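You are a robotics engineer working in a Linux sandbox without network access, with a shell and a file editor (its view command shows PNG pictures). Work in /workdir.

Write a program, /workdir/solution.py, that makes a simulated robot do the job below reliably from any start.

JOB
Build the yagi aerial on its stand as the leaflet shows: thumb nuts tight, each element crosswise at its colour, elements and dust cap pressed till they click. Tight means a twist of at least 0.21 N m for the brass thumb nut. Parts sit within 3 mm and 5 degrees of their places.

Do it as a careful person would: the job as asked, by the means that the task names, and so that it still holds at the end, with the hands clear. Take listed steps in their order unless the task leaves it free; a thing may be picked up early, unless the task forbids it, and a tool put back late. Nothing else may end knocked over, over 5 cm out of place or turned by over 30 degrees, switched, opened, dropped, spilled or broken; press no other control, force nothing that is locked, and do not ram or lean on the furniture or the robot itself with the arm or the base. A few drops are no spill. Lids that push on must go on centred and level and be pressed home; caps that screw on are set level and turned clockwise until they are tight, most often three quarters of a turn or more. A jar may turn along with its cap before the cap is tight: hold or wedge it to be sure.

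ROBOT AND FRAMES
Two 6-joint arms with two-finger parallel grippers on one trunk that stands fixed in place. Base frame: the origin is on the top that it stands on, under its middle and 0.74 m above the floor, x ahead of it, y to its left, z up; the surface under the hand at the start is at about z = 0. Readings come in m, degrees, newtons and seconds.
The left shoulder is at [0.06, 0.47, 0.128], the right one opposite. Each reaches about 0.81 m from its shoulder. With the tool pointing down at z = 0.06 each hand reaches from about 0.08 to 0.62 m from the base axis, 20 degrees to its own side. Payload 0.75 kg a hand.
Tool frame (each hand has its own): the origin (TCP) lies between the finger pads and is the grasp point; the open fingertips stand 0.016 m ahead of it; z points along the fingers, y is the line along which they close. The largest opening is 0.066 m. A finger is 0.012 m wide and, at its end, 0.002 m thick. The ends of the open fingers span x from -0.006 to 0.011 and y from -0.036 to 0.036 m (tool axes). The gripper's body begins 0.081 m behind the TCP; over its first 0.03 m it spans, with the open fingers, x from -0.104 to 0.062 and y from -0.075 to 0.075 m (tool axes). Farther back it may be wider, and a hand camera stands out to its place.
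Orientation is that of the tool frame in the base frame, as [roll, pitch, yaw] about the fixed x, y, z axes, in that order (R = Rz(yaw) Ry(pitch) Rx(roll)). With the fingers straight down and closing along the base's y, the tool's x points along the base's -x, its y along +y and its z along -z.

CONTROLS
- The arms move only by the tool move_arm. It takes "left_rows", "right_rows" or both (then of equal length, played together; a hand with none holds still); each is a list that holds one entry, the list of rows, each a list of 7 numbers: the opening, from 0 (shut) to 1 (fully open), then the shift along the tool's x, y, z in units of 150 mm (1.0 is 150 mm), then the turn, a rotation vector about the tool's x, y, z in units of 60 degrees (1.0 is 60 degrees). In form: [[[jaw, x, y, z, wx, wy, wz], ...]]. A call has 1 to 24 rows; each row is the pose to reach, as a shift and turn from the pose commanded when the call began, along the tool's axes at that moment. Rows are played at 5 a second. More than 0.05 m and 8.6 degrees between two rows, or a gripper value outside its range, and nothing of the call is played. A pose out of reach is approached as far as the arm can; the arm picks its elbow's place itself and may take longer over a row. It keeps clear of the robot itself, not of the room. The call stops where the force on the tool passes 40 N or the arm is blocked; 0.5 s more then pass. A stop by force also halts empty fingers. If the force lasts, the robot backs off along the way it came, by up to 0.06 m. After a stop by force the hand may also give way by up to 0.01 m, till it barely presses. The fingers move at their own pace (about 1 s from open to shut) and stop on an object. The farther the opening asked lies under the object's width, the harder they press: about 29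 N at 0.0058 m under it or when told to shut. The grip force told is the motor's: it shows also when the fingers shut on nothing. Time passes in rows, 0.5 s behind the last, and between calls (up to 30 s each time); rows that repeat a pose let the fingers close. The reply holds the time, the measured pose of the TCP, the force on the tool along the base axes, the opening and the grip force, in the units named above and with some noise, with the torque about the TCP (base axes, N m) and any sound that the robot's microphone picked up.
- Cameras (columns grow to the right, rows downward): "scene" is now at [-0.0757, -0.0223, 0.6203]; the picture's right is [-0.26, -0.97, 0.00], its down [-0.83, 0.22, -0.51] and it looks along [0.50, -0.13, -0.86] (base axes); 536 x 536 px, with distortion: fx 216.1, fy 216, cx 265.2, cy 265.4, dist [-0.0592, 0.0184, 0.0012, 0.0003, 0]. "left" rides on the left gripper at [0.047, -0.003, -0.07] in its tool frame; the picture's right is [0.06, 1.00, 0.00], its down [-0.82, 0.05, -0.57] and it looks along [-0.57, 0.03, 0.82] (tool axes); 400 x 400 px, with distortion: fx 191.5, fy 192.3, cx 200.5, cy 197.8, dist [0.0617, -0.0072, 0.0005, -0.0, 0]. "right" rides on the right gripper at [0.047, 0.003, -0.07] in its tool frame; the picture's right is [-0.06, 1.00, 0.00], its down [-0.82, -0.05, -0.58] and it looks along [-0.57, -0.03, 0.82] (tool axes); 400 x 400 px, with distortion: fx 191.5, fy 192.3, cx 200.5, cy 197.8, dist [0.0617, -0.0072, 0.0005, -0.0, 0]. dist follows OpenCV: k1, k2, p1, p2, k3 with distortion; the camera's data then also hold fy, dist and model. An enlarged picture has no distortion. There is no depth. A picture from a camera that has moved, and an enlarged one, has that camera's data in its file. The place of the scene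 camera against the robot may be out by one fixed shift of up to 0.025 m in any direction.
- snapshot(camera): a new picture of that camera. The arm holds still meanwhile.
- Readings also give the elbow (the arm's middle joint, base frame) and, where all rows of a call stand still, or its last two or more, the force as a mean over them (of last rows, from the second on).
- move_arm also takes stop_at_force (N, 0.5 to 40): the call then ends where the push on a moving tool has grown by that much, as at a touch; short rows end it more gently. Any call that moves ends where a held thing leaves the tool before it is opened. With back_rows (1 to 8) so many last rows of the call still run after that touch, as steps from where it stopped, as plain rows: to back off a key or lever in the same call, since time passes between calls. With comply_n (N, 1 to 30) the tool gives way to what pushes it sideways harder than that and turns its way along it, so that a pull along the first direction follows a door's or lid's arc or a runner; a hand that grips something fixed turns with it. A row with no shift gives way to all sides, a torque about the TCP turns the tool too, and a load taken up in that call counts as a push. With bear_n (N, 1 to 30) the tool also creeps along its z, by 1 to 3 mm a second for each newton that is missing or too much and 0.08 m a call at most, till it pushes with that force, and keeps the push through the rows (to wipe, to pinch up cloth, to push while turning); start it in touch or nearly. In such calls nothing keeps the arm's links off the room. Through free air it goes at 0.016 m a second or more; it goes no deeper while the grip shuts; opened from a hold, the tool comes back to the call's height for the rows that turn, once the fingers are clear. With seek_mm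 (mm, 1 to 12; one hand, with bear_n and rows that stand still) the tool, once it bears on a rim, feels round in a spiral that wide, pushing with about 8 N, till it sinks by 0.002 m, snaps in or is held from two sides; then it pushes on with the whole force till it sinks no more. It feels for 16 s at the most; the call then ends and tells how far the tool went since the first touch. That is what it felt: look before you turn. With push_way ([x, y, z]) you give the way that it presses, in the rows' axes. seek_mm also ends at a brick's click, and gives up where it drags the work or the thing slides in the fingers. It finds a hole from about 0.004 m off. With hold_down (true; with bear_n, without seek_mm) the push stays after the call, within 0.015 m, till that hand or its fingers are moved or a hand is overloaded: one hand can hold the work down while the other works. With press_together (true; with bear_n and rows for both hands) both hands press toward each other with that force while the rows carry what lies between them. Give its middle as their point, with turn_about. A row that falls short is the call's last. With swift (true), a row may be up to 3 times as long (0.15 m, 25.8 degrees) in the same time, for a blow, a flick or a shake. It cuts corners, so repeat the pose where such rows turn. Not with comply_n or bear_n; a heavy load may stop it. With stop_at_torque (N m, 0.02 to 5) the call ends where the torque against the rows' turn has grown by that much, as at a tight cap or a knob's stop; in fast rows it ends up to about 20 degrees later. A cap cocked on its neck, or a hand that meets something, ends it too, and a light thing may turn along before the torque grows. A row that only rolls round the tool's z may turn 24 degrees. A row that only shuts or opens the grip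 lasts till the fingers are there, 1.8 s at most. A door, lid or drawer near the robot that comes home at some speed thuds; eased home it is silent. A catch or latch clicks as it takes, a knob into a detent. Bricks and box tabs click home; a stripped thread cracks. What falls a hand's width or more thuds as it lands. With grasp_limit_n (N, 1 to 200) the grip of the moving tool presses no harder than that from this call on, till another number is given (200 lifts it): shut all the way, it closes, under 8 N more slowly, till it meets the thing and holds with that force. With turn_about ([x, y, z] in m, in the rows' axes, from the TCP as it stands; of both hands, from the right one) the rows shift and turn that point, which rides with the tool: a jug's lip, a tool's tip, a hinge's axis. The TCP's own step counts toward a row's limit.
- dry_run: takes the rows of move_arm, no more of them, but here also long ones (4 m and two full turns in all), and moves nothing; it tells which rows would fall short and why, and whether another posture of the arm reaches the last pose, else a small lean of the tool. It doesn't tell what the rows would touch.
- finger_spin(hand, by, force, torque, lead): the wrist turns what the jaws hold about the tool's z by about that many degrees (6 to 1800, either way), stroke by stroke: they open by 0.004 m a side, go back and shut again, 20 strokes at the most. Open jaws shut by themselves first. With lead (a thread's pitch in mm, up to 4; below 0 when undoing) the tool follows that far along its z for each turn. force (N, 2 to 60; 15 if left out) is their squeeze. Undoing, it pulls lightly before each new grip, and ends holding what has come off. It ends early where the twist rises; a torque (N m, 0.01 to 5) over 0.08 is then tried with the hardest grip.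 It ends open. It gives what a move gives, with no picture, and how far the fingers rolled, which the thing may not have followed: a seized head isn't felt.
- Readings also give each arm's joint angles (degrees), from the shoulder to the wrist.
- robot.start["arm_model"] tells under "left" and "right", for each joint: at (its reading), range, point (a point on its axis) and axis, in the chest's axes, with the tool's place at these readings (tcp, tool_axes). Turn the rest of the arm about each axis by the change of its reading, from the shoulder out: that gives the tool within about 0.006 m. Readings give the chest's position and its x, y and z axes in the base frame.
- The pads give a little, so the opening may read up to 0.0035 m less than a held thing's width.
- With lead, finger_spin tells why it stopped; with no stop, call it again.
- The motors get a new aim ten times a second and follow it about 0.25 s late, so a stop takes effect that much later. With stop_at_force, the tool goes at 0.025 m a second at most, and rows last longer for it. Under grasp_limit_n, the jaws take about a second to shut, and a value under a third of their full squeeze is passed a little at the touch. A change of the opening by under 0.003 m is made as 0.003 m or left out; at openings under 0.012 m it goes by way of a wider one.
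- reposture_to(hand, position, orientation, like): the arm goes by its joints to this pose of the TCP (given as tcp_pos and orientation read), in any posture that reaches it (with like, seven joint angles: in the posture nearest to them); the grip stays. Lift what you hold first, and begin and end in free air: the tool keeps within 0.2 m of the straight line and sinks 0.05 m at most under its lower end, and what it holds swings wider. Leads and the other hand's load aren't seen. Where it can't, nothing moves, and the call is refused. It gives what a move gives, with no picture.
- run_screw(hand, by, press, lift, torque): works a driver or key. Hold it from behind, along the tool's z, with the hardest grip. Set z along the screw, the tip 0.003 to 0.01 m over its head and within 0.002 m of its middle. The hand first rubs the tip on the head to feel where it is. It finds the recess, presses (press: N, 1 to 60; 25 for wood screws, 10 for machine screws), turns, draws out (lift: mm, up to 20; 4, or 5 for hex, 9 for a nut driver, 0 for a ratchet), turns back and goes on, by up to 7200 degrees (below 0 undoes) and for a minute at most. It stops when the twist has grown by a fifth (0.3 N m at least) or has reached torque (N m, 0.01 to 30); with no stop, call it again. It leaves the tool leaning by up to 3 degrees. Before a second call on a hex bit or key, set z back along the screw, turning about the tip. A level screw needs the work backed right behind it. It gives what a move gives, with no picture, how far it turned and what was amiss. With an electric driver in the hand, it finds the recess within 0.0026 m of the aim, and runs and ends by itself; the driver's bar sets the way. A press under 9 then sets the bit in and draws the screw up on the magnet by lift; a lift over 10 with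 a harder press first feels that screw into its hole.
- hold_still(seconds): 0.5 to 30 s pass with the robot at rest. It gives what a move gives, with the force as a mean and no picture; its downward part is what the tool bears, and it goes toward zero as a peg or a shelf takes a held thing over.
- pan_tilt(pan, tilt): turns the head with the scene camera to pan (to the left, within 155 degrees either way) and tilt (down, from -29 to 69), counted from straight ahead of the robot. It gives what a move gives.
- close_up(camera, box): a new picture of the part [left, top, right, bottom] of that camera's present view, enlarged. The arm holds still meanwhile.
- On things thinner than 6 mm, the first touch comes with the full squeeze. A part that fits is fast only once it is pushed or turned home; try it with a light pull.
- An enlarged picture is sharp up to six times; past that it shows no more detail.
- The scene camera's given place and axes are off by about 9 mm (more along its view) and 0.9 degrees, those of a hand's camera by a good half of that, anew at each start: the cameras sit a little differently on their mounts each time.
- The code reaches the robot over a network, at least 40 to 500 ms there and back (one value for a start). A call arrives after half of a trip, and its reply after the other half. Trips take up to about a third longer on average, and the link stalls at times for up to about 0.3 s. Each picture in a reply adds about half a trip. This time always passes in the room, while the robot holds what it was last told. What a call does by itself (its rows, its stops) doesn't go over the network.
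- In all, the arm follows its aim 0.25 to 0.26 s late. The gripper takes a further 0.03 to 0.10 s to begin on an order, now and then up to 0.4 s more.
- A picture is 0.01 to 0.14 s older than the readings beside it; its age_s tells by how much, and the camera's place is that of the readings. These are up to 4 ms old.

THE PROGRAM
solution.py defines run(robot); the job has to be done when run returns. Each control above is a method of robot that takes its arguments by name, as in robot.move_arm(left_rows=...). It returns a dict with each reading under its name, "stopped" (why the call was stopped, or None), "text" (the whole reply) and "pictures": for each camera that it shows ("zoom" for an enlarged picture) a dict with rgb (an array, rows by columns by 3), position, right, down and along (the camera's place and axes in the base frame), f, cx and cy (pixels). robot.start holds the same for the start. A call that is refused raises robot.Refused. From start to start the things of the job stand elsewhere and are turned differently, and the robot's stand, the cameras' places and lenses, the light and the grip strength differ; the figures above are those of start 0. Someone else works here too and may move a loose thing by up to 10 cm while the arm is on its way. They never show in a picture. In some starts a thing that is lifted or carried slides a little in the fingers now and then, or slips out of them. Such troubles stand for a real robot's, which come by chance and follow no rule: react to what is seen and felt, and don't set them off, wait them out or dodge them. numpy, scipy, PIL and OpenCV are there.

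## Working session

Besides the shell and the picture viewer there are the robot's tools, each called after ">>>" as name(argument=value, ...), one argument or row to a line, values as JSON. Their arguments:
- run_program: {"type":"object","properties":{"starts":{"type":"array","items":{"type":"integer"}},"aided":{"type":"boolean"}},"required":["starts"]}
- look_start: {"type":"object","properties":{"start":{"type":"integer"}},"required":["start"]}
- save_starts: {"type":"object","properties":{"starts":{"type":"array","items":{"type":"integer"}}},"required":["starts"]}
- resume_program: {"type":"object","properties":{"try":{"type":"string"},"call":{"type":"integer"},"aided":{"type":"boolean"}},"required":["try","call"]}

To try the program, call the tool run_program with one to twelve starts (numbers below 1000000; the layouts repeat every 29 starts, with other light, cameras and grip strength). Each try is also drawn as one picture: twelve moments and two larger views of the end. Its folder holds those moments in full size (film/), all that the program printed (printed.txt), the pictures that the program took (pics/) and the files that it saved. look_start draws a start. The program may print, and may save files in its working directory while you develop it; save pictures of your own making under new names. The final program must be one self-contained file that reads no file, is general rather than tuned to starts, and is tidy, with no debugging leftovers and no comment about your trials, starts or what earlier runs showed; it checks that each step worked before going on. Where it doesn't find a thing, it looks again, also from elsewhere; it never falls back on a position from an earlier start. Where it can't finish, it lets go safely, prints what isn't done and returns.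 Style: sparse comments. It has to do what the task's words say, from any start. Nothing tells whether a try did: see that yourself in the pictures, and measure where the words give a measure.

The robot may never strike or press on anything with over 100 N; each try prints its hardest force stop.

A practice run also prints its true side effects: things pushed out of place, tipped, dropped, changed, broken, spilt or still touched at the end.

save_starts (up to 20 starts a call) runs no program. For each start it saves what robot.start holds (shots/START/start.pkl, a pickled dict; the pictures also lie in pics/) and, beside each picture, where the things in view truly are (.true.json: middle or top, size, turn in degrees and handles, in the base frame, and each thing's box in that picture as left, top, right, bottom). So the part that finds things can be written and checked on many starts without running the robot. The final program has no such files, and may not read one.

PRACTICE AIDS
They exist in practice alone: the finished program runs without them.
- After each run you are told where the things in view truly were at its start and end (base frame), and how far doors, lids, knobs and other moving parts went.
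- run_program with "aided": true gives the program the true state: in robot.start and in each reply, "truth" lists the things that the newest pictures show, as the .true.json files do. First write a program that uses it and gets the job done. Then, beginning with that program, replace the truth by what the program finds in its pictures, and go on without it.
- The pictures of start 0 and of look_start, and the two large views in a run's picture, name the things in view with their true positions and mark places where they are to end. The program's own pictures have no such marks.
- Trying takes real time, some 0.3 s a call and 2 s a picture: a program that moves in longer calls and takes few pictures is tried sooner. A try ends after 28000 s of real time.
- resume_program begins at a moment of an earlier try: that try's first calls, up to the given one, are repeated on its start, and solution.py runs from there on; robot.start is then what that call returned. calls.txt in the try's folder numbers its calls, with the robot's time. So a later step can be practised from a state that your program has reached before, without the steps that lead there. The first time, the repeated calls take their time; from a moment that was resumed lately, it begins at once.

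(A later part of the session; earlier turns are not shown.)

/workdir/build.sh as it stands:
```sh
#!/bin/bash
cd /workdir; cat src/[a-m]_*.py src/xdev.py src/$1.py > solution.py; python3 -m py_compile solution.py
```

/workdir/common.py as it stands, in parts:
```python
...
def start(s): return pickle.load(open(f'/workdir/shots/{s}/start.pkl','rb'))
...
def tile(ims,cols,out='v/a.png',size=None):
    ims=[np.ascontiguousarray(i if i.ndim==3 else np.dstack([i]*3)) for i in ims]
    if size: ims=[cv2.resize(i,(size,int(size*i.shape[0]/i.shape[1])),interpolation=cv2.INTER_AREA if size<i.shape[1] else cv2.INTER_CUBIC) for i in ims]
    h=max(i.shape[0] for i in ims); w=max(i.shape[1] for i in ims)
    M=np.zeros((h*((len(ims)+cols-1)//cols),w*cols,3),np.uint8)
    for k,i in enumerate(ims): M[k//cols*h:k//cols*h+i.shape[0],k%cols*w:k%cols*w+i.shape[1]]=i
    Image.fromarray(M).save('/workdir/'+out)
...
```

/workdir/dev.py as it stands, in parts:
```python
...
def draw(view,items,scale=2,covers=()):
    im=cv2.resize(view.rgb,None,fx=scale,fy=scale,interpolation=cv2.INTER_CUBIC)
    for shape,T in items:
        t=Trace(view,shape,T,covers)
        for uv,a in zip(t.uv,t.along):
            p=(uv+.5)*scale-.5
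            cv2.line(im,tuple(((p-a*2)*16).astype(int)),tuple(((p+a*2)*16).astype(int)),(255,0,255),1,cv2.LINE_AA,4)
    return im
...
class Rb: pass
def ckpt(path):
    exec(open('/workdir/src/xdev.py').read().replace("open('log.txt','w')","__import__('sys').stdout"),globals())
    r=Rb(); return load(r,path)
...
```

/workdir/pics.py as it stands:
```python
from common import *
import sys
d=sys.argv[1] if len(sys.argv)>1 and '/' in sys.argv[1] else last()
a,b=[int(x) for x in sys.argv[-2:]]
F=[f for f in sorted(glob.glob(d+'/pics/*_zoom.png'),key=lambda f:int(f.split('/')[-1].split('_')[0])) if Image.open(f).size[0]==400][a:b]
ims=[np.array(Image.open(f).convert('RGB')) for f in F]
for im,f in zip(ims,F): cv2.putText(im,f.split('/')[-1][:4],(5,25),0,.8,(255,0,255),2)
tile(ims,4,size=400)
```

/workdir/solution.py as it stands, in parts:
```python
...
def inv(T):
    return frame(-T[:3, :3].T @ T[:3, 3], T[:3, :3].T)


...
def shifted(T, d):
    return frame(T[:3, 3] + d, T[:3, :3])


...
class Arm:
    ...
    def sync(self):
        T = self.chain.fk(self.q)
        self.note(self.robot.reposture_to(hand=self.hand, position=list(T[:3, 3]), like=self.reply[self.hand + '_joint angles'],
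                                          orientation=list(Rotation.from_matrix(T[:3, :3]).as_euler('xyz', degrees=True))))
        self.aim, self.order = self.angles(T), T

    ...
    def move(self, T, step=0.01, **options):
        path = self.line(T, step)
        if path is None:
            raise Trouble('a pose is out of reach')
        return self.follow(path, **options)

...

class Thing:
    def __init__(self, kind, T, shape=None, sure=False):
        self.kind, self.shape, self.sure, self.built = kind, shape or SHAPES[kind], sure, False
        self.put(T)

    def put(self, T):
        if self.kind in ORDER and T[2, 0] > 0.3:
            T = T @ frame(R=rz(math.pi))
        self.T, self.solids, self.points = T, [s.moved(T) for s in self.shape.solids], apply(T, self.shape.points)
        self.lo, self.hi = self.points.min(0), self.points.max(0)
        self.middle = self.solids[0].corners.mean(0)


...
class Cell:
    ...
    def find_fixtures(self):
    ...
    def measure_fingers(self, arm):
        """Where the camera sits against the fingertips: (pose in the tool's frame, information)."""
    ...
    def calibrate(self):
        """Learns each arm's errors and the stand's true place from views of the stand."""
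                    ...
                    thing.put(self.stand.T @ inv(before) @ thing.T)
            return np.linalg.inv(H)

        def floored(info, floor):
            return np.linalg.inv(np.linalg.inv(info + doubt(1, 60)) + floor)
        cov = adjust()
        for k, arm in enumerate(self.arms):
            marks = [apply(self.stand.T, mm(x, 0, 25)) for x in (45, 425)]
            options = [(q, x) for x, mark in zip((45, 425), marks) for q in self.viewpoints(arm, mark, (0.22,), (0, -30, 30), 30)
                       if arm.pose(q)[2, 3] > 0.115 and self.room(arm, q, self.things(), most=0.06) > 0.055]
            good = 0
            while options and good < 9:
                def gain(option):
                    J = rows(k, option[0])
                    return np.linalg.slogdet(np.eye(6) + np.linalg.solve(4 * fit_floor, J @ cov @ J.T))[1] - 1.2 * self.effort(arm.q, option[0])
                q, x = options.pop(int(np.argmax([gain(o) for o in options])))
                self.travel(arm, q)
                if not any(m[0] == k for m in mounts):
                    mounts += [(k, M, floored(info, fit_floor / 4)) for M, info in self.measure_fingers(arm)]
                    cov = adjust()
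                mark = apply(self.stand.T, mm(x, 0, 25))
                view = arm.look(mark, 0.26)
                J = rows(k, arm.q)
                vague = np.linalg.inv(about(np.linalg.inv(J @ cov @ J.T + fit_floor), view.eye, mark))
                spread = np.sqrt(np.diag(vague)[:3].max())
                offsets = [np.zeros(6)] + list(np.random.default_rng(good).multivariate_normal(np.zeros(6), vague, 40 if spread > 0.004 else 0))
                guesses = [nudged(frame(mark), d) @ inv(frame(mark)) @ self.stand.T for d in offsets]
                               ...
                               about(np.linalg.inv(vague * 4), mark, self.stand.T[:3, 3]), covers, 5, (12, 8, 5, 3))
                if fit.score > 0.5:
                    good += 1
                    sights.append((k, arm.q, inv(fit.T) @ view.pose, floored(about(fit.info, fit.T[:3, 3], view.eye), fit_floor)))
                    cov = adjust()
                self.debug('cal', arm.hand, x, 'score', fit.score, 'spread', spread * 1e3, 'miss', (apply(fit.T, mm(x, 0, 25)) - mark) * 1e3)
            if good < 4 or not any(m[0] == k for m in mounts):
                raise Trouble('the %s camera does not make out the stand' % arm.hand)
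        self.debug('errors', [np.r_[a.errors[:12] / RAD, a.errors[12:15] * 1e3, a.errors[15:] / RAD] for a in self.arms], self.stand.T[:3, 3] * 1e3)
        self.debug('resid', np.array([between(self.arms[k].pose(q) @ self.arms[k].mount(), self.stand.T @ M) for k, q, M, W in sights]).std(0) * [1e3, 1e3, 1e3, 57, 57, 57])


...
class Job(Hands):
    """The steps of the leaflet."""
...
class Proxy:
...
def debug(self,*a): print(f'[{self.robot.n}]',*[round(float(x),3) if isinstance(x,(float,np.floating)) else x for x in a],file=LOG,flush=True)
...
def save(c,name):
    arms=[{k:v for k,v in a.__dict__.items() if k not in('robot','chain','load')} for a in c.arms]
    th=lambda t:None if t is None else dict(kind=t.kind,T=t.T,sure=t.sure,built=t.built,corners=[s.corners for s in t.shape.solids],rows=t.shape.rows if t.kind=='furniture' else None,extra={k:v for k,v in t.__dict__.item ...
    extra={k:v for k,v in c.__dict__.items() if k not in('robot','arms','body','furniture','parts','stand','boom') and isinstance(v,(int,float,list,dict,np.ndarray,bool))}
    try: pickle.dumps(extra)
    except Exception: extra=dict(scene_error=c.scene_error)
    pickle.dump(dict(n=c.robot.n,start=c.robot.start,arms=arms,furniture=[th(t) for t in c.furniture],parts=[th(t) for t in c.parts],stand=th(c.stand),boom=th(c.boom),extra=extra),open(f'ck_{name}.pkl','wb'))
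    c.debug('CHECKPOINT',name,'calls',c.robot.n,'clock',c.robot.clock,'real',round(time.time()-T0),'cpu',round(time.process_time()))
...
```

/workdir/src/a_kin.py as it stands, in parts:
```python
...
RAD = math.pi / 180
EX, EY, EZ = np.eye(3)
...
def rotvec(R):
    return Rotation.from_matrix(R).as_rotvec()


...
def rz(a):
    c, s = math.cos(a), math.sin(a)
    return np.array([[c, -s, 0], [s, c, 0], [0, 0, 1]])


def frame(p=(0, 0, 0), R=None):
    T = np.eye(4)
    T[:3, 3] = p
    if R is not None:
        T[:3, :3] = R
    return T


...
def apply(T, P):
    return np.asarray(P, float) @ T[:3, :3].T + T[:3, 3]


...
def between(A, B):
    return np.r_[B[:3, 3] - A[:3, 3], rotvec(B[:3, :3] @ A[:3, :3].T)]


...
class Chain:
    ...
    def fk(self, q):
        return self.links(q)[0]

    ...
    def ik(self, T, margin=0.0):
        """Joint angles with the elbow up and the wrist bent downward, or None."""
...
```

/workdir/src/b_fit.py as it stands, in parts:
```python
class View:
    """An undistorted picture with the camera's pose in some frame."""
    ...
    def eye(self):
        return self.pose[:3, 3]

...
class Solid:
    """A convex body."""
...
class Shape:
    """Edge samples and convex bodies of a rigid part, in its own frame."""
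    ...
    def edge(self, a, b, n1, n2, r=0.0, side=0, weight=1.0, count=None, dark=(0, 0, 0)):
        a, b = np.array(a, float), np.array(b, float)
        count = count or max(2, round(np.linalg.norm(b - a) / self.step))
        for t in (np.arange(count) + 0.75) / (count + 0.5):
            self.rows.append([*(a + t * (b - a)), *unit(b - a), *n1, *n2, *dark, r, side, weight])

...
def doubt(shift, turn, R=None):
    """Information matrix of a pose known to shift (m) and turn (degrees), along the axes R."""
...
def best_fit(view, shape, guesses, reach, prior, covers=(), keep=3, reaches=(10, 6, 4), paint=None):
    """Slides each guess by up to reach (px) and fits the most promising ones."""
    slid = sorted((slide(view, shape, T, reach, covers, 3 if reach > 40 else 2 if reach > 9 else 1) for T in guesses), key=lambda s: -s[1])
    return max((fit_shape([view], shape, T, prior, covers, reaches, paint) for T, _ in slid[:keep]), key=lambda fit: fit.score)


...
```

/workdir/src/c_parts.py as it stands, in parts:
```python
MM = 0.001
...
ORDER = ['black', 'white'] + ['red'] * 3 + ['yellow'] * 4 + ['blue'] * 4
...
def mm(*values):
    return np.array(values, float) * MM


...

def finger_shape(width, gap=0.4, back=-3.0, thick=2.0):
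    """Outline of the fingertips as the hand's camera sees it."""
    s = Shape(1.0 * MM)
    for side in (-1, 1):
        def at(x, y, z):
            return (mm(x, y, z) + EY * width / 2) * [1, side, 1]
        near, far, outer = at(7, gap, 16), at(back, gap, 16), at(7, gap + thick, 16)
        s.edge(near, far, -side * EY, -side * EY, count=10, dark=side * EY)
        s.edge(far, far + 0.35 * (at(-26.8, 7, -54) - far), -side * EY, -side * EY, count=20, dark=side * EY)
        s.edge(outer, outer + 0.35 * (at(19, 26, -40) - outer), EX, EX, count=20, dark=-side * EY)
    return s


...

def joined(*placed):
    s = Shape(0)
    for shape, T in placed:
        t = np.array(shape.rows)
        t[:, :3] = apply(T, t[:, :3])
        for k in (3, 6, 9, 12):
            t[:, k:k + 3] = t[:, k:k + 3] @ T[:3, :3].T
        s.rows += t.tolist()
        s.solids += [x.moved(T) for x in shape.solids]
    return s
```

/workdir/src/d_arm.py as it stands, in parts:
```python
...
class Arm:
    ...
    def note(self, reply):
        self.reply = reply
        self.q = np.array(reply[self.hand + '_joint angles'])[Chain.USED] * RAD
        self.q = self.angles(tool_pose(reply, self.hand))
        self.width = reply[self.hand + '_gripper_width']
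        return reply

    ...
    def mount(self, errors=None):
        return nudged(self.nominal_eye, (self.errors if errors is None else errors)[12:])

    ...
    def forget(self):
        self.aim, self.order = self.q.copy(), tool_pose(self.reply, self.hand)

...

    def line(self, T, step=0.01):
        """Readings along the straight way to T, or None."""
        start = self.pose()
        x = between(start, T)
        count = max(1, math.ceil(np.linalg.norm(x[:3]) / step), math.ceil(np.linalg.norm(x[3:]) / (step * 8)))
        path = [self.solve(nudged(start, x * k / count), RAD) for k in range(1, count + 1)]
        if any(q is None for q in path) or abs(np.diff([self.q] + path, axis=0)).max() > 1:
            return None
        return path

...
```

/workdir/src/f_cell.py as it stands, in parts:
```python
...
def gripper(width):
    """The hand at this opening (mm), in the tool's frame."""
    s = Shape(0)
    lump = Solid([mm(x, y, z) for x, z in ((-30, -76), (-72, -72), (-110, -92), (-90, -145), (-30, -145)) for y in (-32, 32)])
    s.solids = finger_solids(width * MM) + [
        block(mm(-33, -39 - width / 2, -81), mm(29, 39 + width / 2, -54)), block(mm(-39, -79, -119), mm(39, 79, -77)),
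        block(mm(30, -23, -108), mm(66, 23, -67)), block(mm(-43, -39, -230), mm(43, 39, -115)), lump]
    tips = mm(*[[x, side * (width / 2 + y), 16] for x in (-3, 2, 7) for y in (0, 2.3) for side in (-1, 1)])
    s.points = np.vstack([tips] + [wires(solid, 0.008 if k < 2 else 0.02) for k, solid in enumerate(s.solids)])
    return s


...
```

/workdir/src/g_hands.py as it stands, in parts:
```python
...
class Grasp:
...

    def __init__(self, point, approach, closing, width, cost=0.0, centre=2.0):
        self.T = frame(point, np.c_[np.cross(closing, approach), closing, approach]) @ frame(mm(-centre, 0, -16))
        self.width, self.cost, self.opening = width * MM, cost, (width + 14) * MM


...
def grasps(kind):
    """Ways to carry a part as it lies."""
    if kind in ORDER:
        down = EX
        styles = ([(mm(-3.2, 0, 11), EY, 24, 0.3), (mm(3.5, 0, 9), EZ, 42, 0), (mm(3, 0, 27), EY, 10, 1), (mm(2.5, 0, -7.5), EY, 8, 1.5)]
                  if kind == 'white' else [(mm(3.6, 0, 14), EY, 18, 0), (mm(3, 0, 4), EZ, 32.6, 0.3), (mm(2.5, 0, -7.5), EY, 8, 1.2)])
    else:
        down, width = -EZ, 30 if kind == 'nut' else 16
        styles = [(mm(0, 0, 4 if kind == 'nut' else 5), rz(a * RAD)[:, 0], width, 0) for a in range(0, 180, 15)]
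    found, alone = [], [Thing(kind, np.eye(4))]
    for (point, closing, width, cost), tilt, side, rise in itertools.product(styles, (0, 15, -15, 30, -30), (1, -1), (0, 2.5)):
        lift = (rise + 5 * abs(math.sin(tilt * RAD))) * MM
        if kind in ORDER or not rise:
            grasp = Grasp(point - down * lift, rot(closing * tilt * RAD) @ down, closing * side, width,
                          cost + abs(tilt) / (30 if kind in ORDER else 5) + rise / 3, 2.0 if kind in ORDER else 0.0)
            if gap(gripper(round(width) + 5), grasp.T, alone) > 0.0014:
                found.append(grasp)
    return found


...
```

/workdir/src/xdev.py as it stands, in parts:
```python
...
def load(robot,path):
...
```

>>> resume_program(
  try="020_start1",
  call=153,
  aided=true,
)

```text
start 1: the program ran to its end; ended at 380 s after 35 calls; force stops 0; side effects: none; picture: runs/021_start1/film.png
truly, at the start (base frame, m): aerial boom middle [0.378, 0.154, 0.01], turned -93.0 degrees; brass thumb nut middle [0.59, 0.279, 0.008], turned -62.0 degrees; brass thumb nut middle [0.498, 0.361, 0.008], turned -172.0 degrees; black reflector middle [0.158, 0.598, 0.006], turned -76.0 degrees; white dipole middle [0.162, 0.323, 0.008], turned -70.0 degrees; red director middle [0.208, 0.415, 0.006], turned 176.0 degrees; red director middle [0.234, 0.693, 0.006], turned 52.0 degrees; red director middle [0.32, -0.168, 0.009], turned 89.0 degrees; yellow director middle [0.47, 0.429, 0.006], turned 30.0 degrees; yellow director middle [0.166, 0.137, 0.006], turned -71.0 degrees; yellow director middle [0.366, -0.38, 0.006], turned 125.0 degrees; yellow director middle [0.208, -0.182, 0.006], turned -28.0 degrees; blue director middle [0.371, 0.616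, 0.006], turned -164.0 degrees; blue director middle [0.395, -0.193, 0.006], turned 93.0 degrees; blue director middle [0.195, -0.432, 0.006], turned 70.0 degrees; blue director middle [0.401, -0.291, 0.006], turned 29.0 degrees
truly, at the end (base frame, m): aerial boom middle [0.29, 0.099, 0.05], turned -90.0 degrees; brass thumb nut middle [0.59, 0.279, 0.008], turned -62.0 degrees; brass thumb nut middle [0.29, 0.328, 0.073], turned 8.0 degrees; black reflector middle [0.158, 0.598, 0.006], turned -76.0 degrees; white dipole middle [0.162, 0.323, 0.008], turned -70.0 degrees; red director middle [0.208, 0.415, 0.006], turned 176.0 degrees; red director middle [0.234, 0.693, 0.006], turned 52.0 degrees; red director middle [0.32, -0.168, 0.009], turned 89.0 degrees; yellow director middle [0.166, 0.137, 0.006], turned -71.0 degrees; yellow director middle [0.366, -0.38, 0.006], turned 125.0 degrees; yellow director middle [0.208, -0.182, 0.006], turned -28.0 degrees; blue director middle [0.371, 0.616, 0.006], turned -164.0 degrees; blue director middle [0.395, -0.193, 0.006], turned 93.0 degrees; blue director middle [0.195, -0.432, 0.006], turned 70.0 degrees; blue director middle [0.401, -0.291, 0.006], turned 29.0 degrees; orange dust cap middle [0.461, 0.603, 0.007], turned 154.0 degrees
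```

```bash
cd /workdir && cut -c1-500 $(ls -d runs/* | tail -1)/log.txt
```

```text
[151] -160 [  29.22  -10.71  126.48    2.69   65.86 -159.57] 0.763 [295.85 329.92  80.04] [-4.13 -0.38 25.11]
[156] -100 [ 29.23 -10.78 126.45   2.74  65.87 -99.86] 0.798 [296.42 328.01  79.86] [-2.66 -2.37 25.82]
[161] -40 [ 29.24 -10.8  126.33   2.72  65.92 -39.7 ] 0.775 [298.56 327.8   79.87] [ 0.34 -1.91 26.47]
[166] 20 [ 29.15 -10.88 126.28   2.96  66.05  20.11] 0.663 [299.42 329.32  80.24] [ 1.05  1.39 26.76]
[171] 80 [ 29.13 -10.9  126.25   3.03  65.95  80.1 ] 0.748 [299.11 330.74  80.13] [-1.59  3.4  27.07]
[176] 140 [ 29.14 -11.05 126.35   2.86  65.92 139.83] 0.807 [297.13 331.55  80.1 ] [-4.4   2.17 27.33]
```

```bash
cd /workdir && cat > t.py <<'E'
from dev import *
c=ckpt('runs/020_start1/ck_nutabove.pkl'); arm=c.arms[0]
out=pickle.load(open('runs/021_start1/out.pkl','rb'))
A=[];b=[];ims=[]
for q,w,rgb,f,cc,pose,T in out:
    v=View(dict(rgb=rgb,f=f,cx=cc[0],cy=cc[1]),arm.mount())
    fit=best_fit(v,finger_shape(w),[frame(v.pose[:3,2]*d) for d in (-.005,0,.005)],20,doubt(.01,.6))
    P=arm.pose(q); n=apply(T,mm(0,0,15))
    print(round(w*1e3,1),round(fit.score,2),apply(fit.T,mm(7,0,16))*1e3-[7,0,16],rotvec(fit.T[:3,:3])*57)
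    for k in range(2): A.append([*np.eye(2)[k],*P[k,:2]]); b.append(n[k])
    if len(ims)<2: ims.append(draw(v,[(finger_shape(w),fit.T)],2))
x=np.linalg.lstsq(np.array(A),np.array(b),rcond=None)[0]; print(x*1e3,(np.array(A)@x-b).std()*1e3)
tile(ims,2)
E
python3 t.py
```

```text
65.5 0.84 [ 0.34  0.25 -0.32] [0.25 0.12 0.07]
39.5 0.78 [-0.04  0.27  0.55] [0.23 0.06 0.15]
65.5 0.73 [ 0.31  0.22 -0.15] [0.1  0.14 0.03]
39.5 0.77 [-0.02  0.25  0.53] [0.17 0.11 0.09]
65.5 0.84 [ 0.33  0.29 -0.25] [0.2  0.06 0.09]
39.5 0.8 [-0.13  0.27  0.73] [ 0.15 -0.03  0.11]
65.5 0.84 [ 0.32  0.26 -0.28] [0.19 0.07 0.07]
39.5 0.84 [-0.06  0.26  0.53] [ 0.18 -0.02  0.11]
65.5 0.82 [ 0.34  0.23 -0.25] [0.15 0.03 0.04]
39.5 0.78 [-0.04  0.25  0.6 ] [0.23 0.06 0.14]
65.5 0.85 [ 0.32  0.25 -0.25] [0.16 0.03 0.07]
39.5 0.83 [-0.05  0.25  0.56] [0.13 0.03 0.11]
[297.74 329.57  -1.91   0.04] 0.15035867751334756
```

View /workdir/v/a.png

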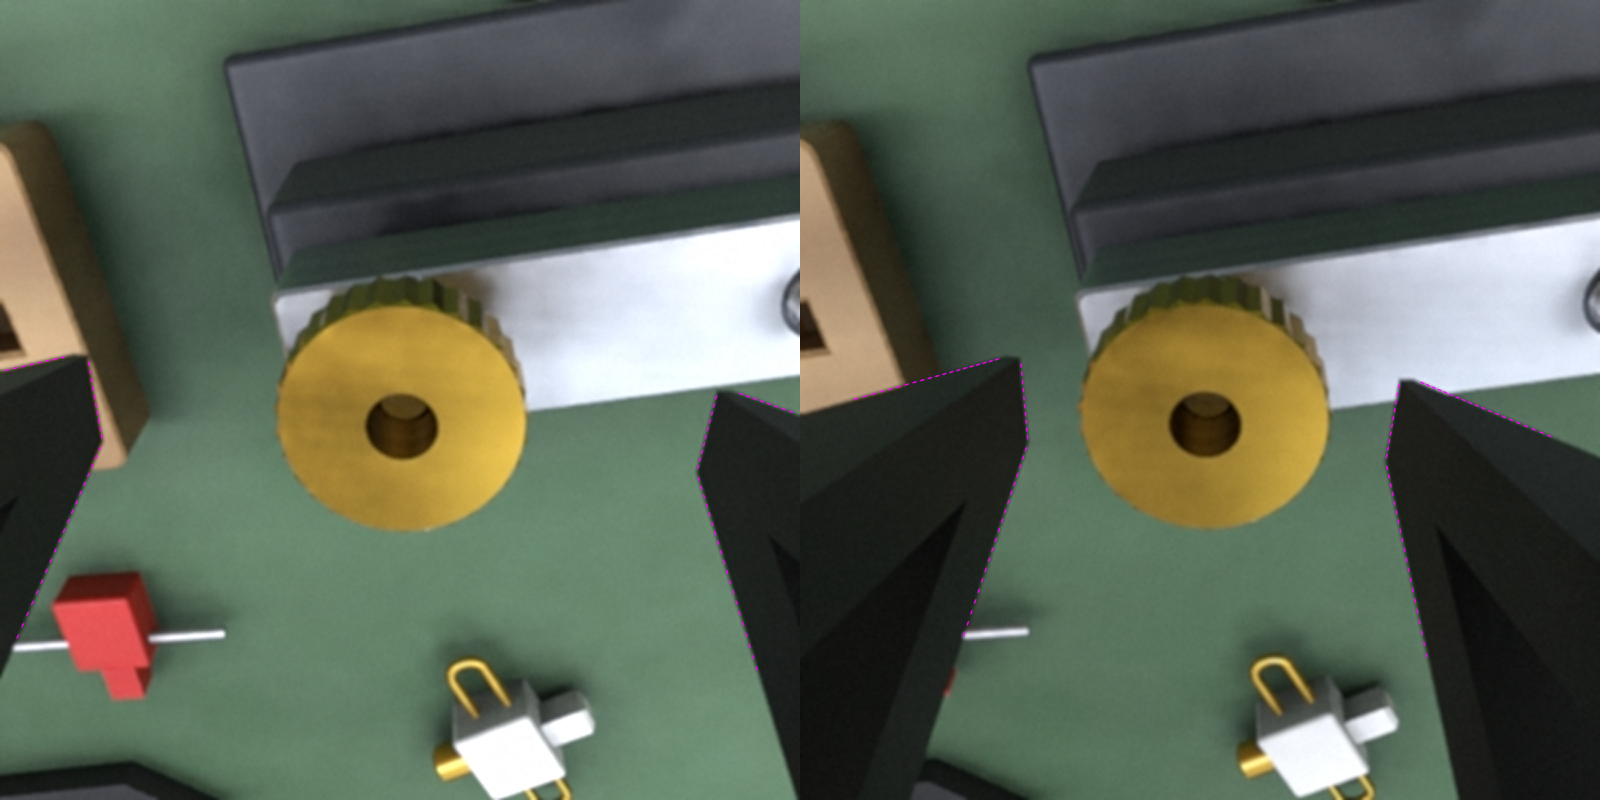

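```bash
cd /workdir
cat > src/x8.py <<'E'
def run(robot):
    c=Job(Proxy(robot))
    for a in c.arms:
        a.sync(); T=a.pose(); a.move(shifted(T,[0,0,max(0.01,.27-T[2,3])]),.04)
    c.find_fixtures(); c.calibrate(); save(c,'cal')
E
./build.sh x8
python3 - <<'E'
s=open('/workdir/solution.py').read()
s=s.replace("good < 9:","good < 18:").replace("mounts += [(k, M, floored(info, fit_floor / 4)) for M, info in self.measure_fingers(arm)]","raw = self.measure_fingers(arm); RAW.append((k, raw)); mounts += [(k, M, floored(info, np.linalg.inv(doubt(0.004, 1)))) for M, info in raw]")
s=s.replace("        self.debug('errors',","        pickle.dump(dict(sights=sights, raw=RAW, first=first), open('sights.pkl', 'wb'))\n        self.debug('errors',")
s=s.replace("class Thing:","RAW = []\nclass Thing:")
s=s.replace("(0.22,), (0, -30, 30), 30)","(0.22, 0.17), (0, -30, 30, -50), 30)").replace("arm.pose(q)[2, 3] > 0.115 and","arm.pose(q)[2, 3] > 0.10 and").replace("most=0.06) > 0.055","most=0.06) > 0.045")
open('/workdir/solution.py','w').write(s)
E
```

```text
(no output)
```

>>> run_program(
  starts=[0,2,3,4],
  aided=true,
)

```text
start 0: the program ran to its end; ended at 159 s after 104 calls; force stops 0; side effects: none; picture: runs/022_start0/film.png
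truly, at the start (base frame, m): aerial boom middle [0.385, -0.097, 0.01], turned -89.0 degrees; brass thumb nut middle [0.474, 0.193, 0.008], turned -93.0 degrees; brass thumb nut middle [0.426, 0.203, 0.008], turned -92.0 degrees; black reflector middle [0.484, 0.067, 0.006], turned -162.0 degrees; white dipole middle [0.238, 0.036, 0.01], turned -174.0 degrees; red director middle [0.205, 0.267, 0.006], turned -16.0 degrees; red director middle [0.181, 0.387, 0.006], turned 6.0 degrees; red director middle [0.465, -0.242, 0.006], turned -119.0 degrees; yellow director middle [0.315, -0.092, 0.014], turned 40.0 degrees; yellow director middle [0.444, -0.411, 0.006], turned 19.0 degrees; yellow director middle [0.302, -0.364, 0.01], turned -81.0 degrees; blue director middle [0.412, 0.263, 0.006], turned -18.0 degrees; blue director middle [0.387, -0.618, 0.006], turned -147.0 degrees; blue director middle [0.212, -0.305, 0.006], turned -22.0 degrees; blue director middle [0.187, -0.386, 0.006], turned -155.0 degrees; orange dust cap middle [0.502, 0.264, 0.007], turned -65.0 degrees
truly, at the end (base frame, m): aerial boom middle [0.385, -0.097, 0.01], turned -89.0 degrees; brass thumb nut middle [0.474, 0.193, 0.008], turned -93.0 degrees; brass thumb nut middle [0.426, 0.203, 0.008], turned -92.0 degrees; black reflector middle [0.484, 0.067, 0.006], turned -162.0 degrees; white dipole middle [0.238, 0.036, 0.01], turned -174.0 degrees; red director middle [0.205, 0.267, 0.006], turned -16.0 degrees; red director middle [0.181, 0.387, 0.006], turned 6.0 degrees; red director middle [0.465, -0.242, 0.006], turned -119.0 degrees; yellow director middle [0.315, -0.092, 0.014], turned 40.0 degrees; yellow director middle [0.444, -0.411, 0.006], turned 19.0 degrees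; yellow director middle [0.302, -0.364, 0.01], turned -81.0 degrees; yellow director middle [0.133, -0.635, 0.006], turned -114.0 degrees; blue director middle [0.412, 0.263, 0.006], turned -18.0 degrees; blue director middle [0.387, -0.618, 0.006], turned -147.0 degrees; blue director middle [0.212, -0.305, 0.006], turned -22.0 degrees; blue director middle [0.187, -0.386, 0.006], turned -155.0 degrees

start 2: the program ran to its end; ended at 145 s after 104 calls; force stops 0; side effects: none; picture: runs/022_start2/film.png
truly, at the start (base frame, m): aerial boom middle [0.432, -0.039, 0.01], turned 91.0 degrees; brass thumb nut middle [0.371, 0.239, 0.008], turned -94.0 degrees; brass thumb nut middle [0.367, 0.311, 0.008], turned -80.0 degrees; black reflector middle [0.496, 0.328, 0.006], turned -97.0 degrees; white dipole middle [0.275, -0.002, 0.016], turned -39.0 degrees; red director middle [0.16, 0.322, 0.006], turned 135.0 degrees; red director middle [0.524, 0.247, 0.006], turned 34.0 degrees; red director middle [0.465, -0.617, 0.006], turned 92.0 degrees; yellow director middle [0.181, 0.096, 0.006], turned 172.0 degrees; yellow director middle [0.279, -0.626, 0.006], turned -105.0 degrees; yellow director middle [0.254, -0.2, 0.014], turned -177.0 degrees; yellow director middle [0.199, -0.475, 0.006], turned 36.0 degrees; blue director middle [0.109, 0.198, 0.006], turned 119.0 degrees; blue director middle [0.498, -0.431, 0.006], turned 152.0 degrees; blue director middle [0.275, -0.335, 0.015], turned -45.0 degrees; blue director middle [0.406, -0.347, 0.006], turned 56.0 degrees
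truly, at the end (base frame, m): aerial boom middle [0.432, -0.039, 0.01], turned 91.0 degrees; brass thumb nut middle [0.371, 0.239, 0.008], turned -94.0 degrees; brass thumb nut middle [0.367, 0.311, 0.008], turned -80.0 degrees; black reflector middle [0.496, 0.328, 0.006], turned -97.0 degrees; white dipole middle [0.275, -0.002, 0.016], turned -39.0 degrees; red director middle [0.16, 0.322, 0.006], turned 135.0 degrees; red director middle [0.524, 0.247, 0.006], turned 34.0 degrees; red director middle [0.465, -0.617, 0.006], turned 92.0 degrees; yellow director middle [0.181, 0.096, 0.006], turned 172.0 degrees; yellow director middle [0.279, -0.626, 0.006], turned -105.0 degrees; yellow director middle [0.254, -0.2, 0.014], turned -177.0 degrees; yellow director middle [0.199, -0.475, 0.006], turned 36.0 degrees; blue director middle [0.109, 0.198, 0.006], turned 119.0 degrees; blue director middle [0.498, -0.431, 0.006], turned 152.0 degrees; blue director middle [0.275, -0.335, 0.015], turned -45.0 degrees; blue director middle [0.406, -0.347, 0.006], turned 56.0 degrees

start 3: the program ran to its end; ended at 143 s after 102 calls; force stops 0; side effects: none; picture: runs/022_start3/film.png
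truly, at the start (base frame, m): aerial boom middle [0.377, 0.036, 0.01], turned -88.0 degrees; brass thumb nut middle [0.48, 0.398, 0.008], turned -97.0 degrees; brass thumb nut middle [0.368, 0.427, 0.008], turned -92.0 degrees; black reflector middle [0.157, 0.602, 0.006], turned 47.0 degrees; white dipole middle [0.154, 0.132, 0.008], turned -21.0 degrees; red director middle [0.452, 0.59, 0.006], turned 63.0 degrees; red director middle [0.486, 0.136, 0.006], turned -89.0 degrees; red director middle [0.436, -0.267, 0.006], turned -122.0 degrees; yellow director middle [0.363, 0.528, 0.006], turned 15.0 degrees; yellow director middle [0.422, -0.366, 0.006], turned -91.0 degrees; yellow director middle [0.415, -0.485, 0.006], turned -86.0 degrees; yellow director middle [0.121, -0.326, 0.006], turned -162.0 degrees; blue director middle [0.296, 0.1, 0.014], turned -165.0 degrees; blue director middle [0.182, -0.119, 0.006], turned 131.0 degrees; blue director middle [0.291, 0.004, 0.014], turned -139.0 degrees; blue director middle [0.115, -0.234, 0.006], turned 130.0 degrees
truly, at the end (base frame, m): aerial boom middle [0.377, 0.036, 0.01], turned -88.0 degrees; brass thumb nut middle [0.48, 0.398, 0.008], turned -97.0 degrees; brass thumb nut middle [0.368, 0.427, 0.008], turned -92.0 degrees; white dipole middle [0.154, 0.132, 0.008], turned -21.0 degrees; red director middle [0.486, 0.136, 0.006], turned -89.0 degrees; red director middle [0.436, -0.267, 0.006], turned -122.0 degrees; yellow director middle [0.422, -0.366, 0.006], turned -91.0 degrees; yellow director middle [0.415, -0.485, 0.006], turned -86.0 degrees; yellow director middle [0.121, -0.326, 0.006], turned -162.0 degrees; blue director middle [0.296, 0.1, 0.014], turned -165.0 degrees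; blue director middle [0.182, -0.119, 0.006], turned 131.0 degrees; blue director middle [0.291, 0.004, 0.014], turned -139.0 degrees; blue director middle [0.115, -0.234, 0.006], turned 130.0 degrees; right element block middle [0.29, -0.295, 0.01], turned -90.0 degrees; leaflet middle [0.648, 0.048, 0.133], turned -92.0 degrees; left element block middle [0.29, 0.485, 0.01], turned -90.0 degrees

start 4: the program ran to its end; ended at 146 s after 106 calls; force stops 0; side effects: none; picture: runs/022_start4/film.png
truly, at the start (base frame, m): aerial boom middle [0.412, -0.045, 0.01], turned -88.0 degrees; brass thumb nut middle [0.337, 0.156, 0.008], turned 8.0 degrees; brass thumb nut middle [0.342, 0.258, 0.008], turned -102.0 degrees; black reflector middle [0.432, 0.394, 0.006], turned -1.0 degrees; white dipole middle [0.236, 0.074, 0.016], turned 85.0 degrees; red director middle [0.12, 0.352, 0.006], turned 123.0 degrees; red director middle [0.335, 0.042, 0.006], turned 136.0 degrees; red director middle [0.142, -0.329, 0.006], turned 125.0 degrees; yellow director middle [0.36, 0.52, 0.006], turned 146.0 degrees; yellow director middle [0.171, -0.038, 0.006], turned -77.0 degrees; yellow director middle [0.509, -0.245, 0.006], turned -34.0 degrees; yellow director middle [0.349, -0.333, 0.006], turned 154.0 degrees; blue director middle [0.248, 0.218, 0.009], turned 108.0 degrees; blue director middle [0.225, -0.132, 0.014], turned 85.0 degrees; blue director middle [0.338, -0.218, 0.006], turned 90.0 degrees; blue director middle [0.14, -0.214, 0.006], turned 11.0 degrees
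truly, at the end (base frame, m): aerial boom middle [0.412, -0.045, 0.01], turned -88.0 degrees; brass thumb nut middle [0.337, 0.156, 0.008], turned 8.0 degrees; brass thumb nut middle [0.342, 0.258, 0.008], turned -102.0 degrees; black reflector middle [0.432, 0.394, 0.006], turned -1.0 degrees; white dipole middle [0.236, 0.074, 0.016], turned 85.0 degrees; red director middle [0.12, 0.352, 0.006], turned 123.0 degrees; red director middle [0.335, 0.042, 0.006], turned 136.0 degrees; red director middle [0.142, -0.329, 0.006], turned 125.0 degrees; yellow director middle [0.36, 0.52, 0.006], turned 146.0 degrees; yellow director middle [0.171, -0.038, 0.006], turned -77.0 degrees; yellow director middle [0.349, -0.333, 0.006], turned 154.0 degrees; blue director middle [0.248, 0.218, 0.009], turned 108.0 degrees; blue director middle [0.225, -0.132, 0.014], turned 85.0 degrees; blue director middle [0.338, -0.218, 0.006], turned 90.0 degrees; blue director middle [0.14, -0.214, 0.006], turned 11.0 degrees; orange dust cap middle [0.426, 0.275, 0.007], turned 128.0 degrees
```

```bash
cd /workdir && cat > cal3.py <<'E'
from dev import *
import io,contextlib
def solve(s,verbose=True):
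    c=ckpt(f'runs/022_start{s}/ck_cal.pkl'); d=pickle.load(open(f'runs/022_start{s}/sights.pkl','rb'))
    print('start',s,'stand',c.stand.T[:3,3]*1e3)
    for k,raw in d['raw']:
        arm=c.arms[k]
        R=np.array([between(arm.pose(q)@arm.mount(),c.stand.T@M) for j,q,M,W in d['sights'] if j==k])
        print(' ',arm.hand,'resid',R.std(0)*[1e3,1e3,1e3,57,57,57],'err',arm.errors[:6]/RAD,arm.errors[6:12]/RAD,arm.errors[12:15]*1e3,arm.errors[15:]/RAD)
        for M,info in raw: print('      tip',apply(arm.mount()@inv(M),mm(7,0,16))*1e3)
for s in (0,2,3,4): solve(s)
E
python3 cal3.py; cat > t.py <<'E'
import json
for s in (0,2,3,4):
    for t in json.load(open(f'/workdir/shots/{s}/pics/000_scene.true.json'))['things']+json.load(open(f'/workdir/shots/{s}/pics/000_left.true.json'))['things']:
        if 'stand' in t['name'] or 'block' in t['name']: print(s,t)
E
python3 t.py
```

```text
start 0 stand [288.03 123.86   0.02]
  left resid [0.73 0.86 1.14 0.25 0.14 0.15] err [ 0.56 -0.02 -0.23  0.62 -0.23 -2.76] [ 0.    0.01 -0.07  0.36  0.39  0.  ] [ 1.89 -0.57 -2.54] [ 0.13  0.1  -0.12]
      tip [ 7.94 -0.72 18.73]
      tip [ 8.39 -0.71 17.71]
  right resid [0.56 0.59 0.52 0.15 0.12 0.08] err [ 0.1  -0.29  0.6  -2.37  1.84  2.58] [ 0.    0.02 -0.02  0.08  0.06  0.  ] [ 0.73 -0.4  -2.78] [-0.38 -0.1   0.18]
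      tip [ 7.68 -0.9  17.69]
      tip [ 8.15 -0.86 16.7 ]
start 2 stand [283.27 129.23   0.36]
  left resid [0.97 0.69 0.49 0.14 0.15 0.11] err [ 0.01 -0.33 -0.24 -0.57  2.55  2.88] [ 0.    0.04  0.09  0.26 -0.06  0.  ] [-2.11 -0.38  4.83] [ 0.01 -0.17 -0.18]
      tip [ 7.11  0.37 17.47]
      tip [ 7.58  0.33 16.47]
  right resid [0.99 1.04 0.54 0.18 0.23 0.08] err [-1.04 -0.54  0.66  2.87  2.13 -2.7 ] [ 0.    0.02 -0.05  0.23  0.15  0.  ] [ 0.98 -5.55  0.61] [-0.4  -0.27  0.08]
      tip [ 7.12  0.25 17.28]
      tip [ 7.57  0.2  16.36]
start 3 stand [289.71 327.18  -0.47]
  left resid [0.79 0.78 0.67 0.15 0.16 0.13] err [ 1.15  0.54 -0.18 -1.64 -0.5   2.37] [ 0.   -0.   -0.04  0.12 -0.    0.  ] [-9.36 -0.18 12.05] [-0.32 -0.77 -0.14]
      tip [ 8.53  0.65 16.68]
      tip [ 8.71  0.48 15.87]
  right resid [0.7  0.75 0.85 0.16 0.17 0.07] err [ 0.65  0.55 -0.09 -2.95  1.87  0.31] [ 0.   -0.05  0.02 -0.04  0.1  -0.  ] [ 5.81  1.51 -9.5 ] [-0.48  0.23  0.11]
      tip [ 7.62  0.5  17.96]
      tip [ 8.06  0.53 16.98]
start 4 stand [237.6  179.66   0.17]
  left resid [0.62 0.52 0.84 0.13 0.16 0.11] err [-0.22 -1.01  0.6   0.72 -0.42 -3.41] [ 0.    0.08  0.07  0.36 -0.17  0.  ] [ 4.42 -0.53  0.4 ] [-0.02 -0.29  0.19]
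      tip [ 7.64  0.38 16.24]
      tip [ 7.9   0.37 15.79]
  right resid [0.87 0.99 0.86 0.22 0.17 0.1 ] err [-0.85 -0.01  0.15  2.87  0.28 -1.62] [ 0.    0.   -0.01  0.25 -0.06  0.  ] [  2.96  -2.31 -13.52] [ 0.42 -0.46  0.13]
      tip [ 8.24  0.26 16.1 ]
      tip [ 8.51  0.26 15.47]
```

```bash
cd /workdir && python3 - <<'E'
s=open('src/c_parts.py').read()
a=s.index('def finger_shape'); b=s.index('def joined')
s=s[:a]+'''def finger_shape(width):
    """Outline of the fingertips as the hand's camera sees it."""
    s = Shape(1.0 * MM)
    for side in (-1, 1):
        def at(x, y, z):
            return (mm(x, y, z) + EY * width / 2) * [1, side, 1]
        near, far, outer = at(8.2, 0.3, 16), at(-1.8, 0.3, 16), at(8.2, 2.3, 16)
        s.edge(near, far, -side * EY, -side * EY, count=10, dark=side * EY)
        s.edge(far, far + 0.35 * (at(-25.6, 6.9, -54) - far), -side * EY, -side * EY, count=20, dark=side * EY)
        s.edge(outer, outer + 0.35 * (at(20.2, 25.9, -40) - outer), EX, EX, count=20, dark=-side * EY)
    return s


def finger_solids(width):
    """The two fingers at this opening, in the tool frame."""
    hull = mm([8.2, 0, 16], [-1.8, 0, 16], [8.2, 2.3, 16], [-1.8, 2.3, 16], [20, 4, -40], [20, 27, -40],
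              [-27, 6, -56], [-21, 33, -56], [24, 4, -56], [24, 33, -56])
    return [Solid((hull + EY * width / 2) * [1, side, 1]) for side in (-1, 1)]


'''+s[b:]
open('src/c_parts.py','w').write(s)
s=open('src/f_cell.py').read()
s=s.replace("for x in (-3, 2, 7)","for x in (-1.8, 3.2, 8.2)")
open('src/f_cell.py','w').write(s)
s=open('src/g_hands.py').read()
s=s.replace("cost=0.0, centre=2.0","cost=0.0, centre=3.2").replace("2.0 if kind in ORDER else 0.0)","dict(nut=0.0, cap=2.0).get(kind, 3.2))")
open('src/g_hands.py','w').write(s)
s=open('src/d_arm.py').read()
s=s.replace('''    def line(self''','''    def roll(self, angle, pace=23 * RAD, **options):
        """Turns the last joint alone, clockwise as seen along the fingers; returns why it stopped, if it did."""
        for turns in np.array_split(np.full(math.ceil(abs(angle) / pace), 1.0), math.ceil(abs(angle) / pace / 24)):
            turns = np.cumsum(turns) * angle / math.ceil(abs(angle) / pace)
            rows = [[self.jaw, 0, 0, 0, 0, 0, turn / RAD / 60] for turn in turns.tolist()]
            self.note(self.robot.move_arm(**{self.hand + '_rows': [rows]}, **options))
            if self.reply['stopped']:
                self.forget()
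                return self.reply['stopped']
            self.order = self.order @ frame(R=rz(turns[-1]))
            self.aim[5] += turns[-1] * self.chain.side
        return None

    def line(self''')
open('src/d_arm.py','w').write(s)
E
cat > t.py <<'E'
from dev import *
r=Rb(); r.start=start(1); c=Job(r)
for arm in c.arms:
    q=arm.q.copy(); T=arm.chain.fk(q); print(arm.chain.side,(arm.chain.ik(T@frame(R=rz(.3)))-arm.chain.ik(T)))
E
python3 t.py
```

```text
-1.0 [ 0.   0.   0.   0.   0.  -0.3]
1.0 [0.  0.  0.  0.  0.  0.3]
```

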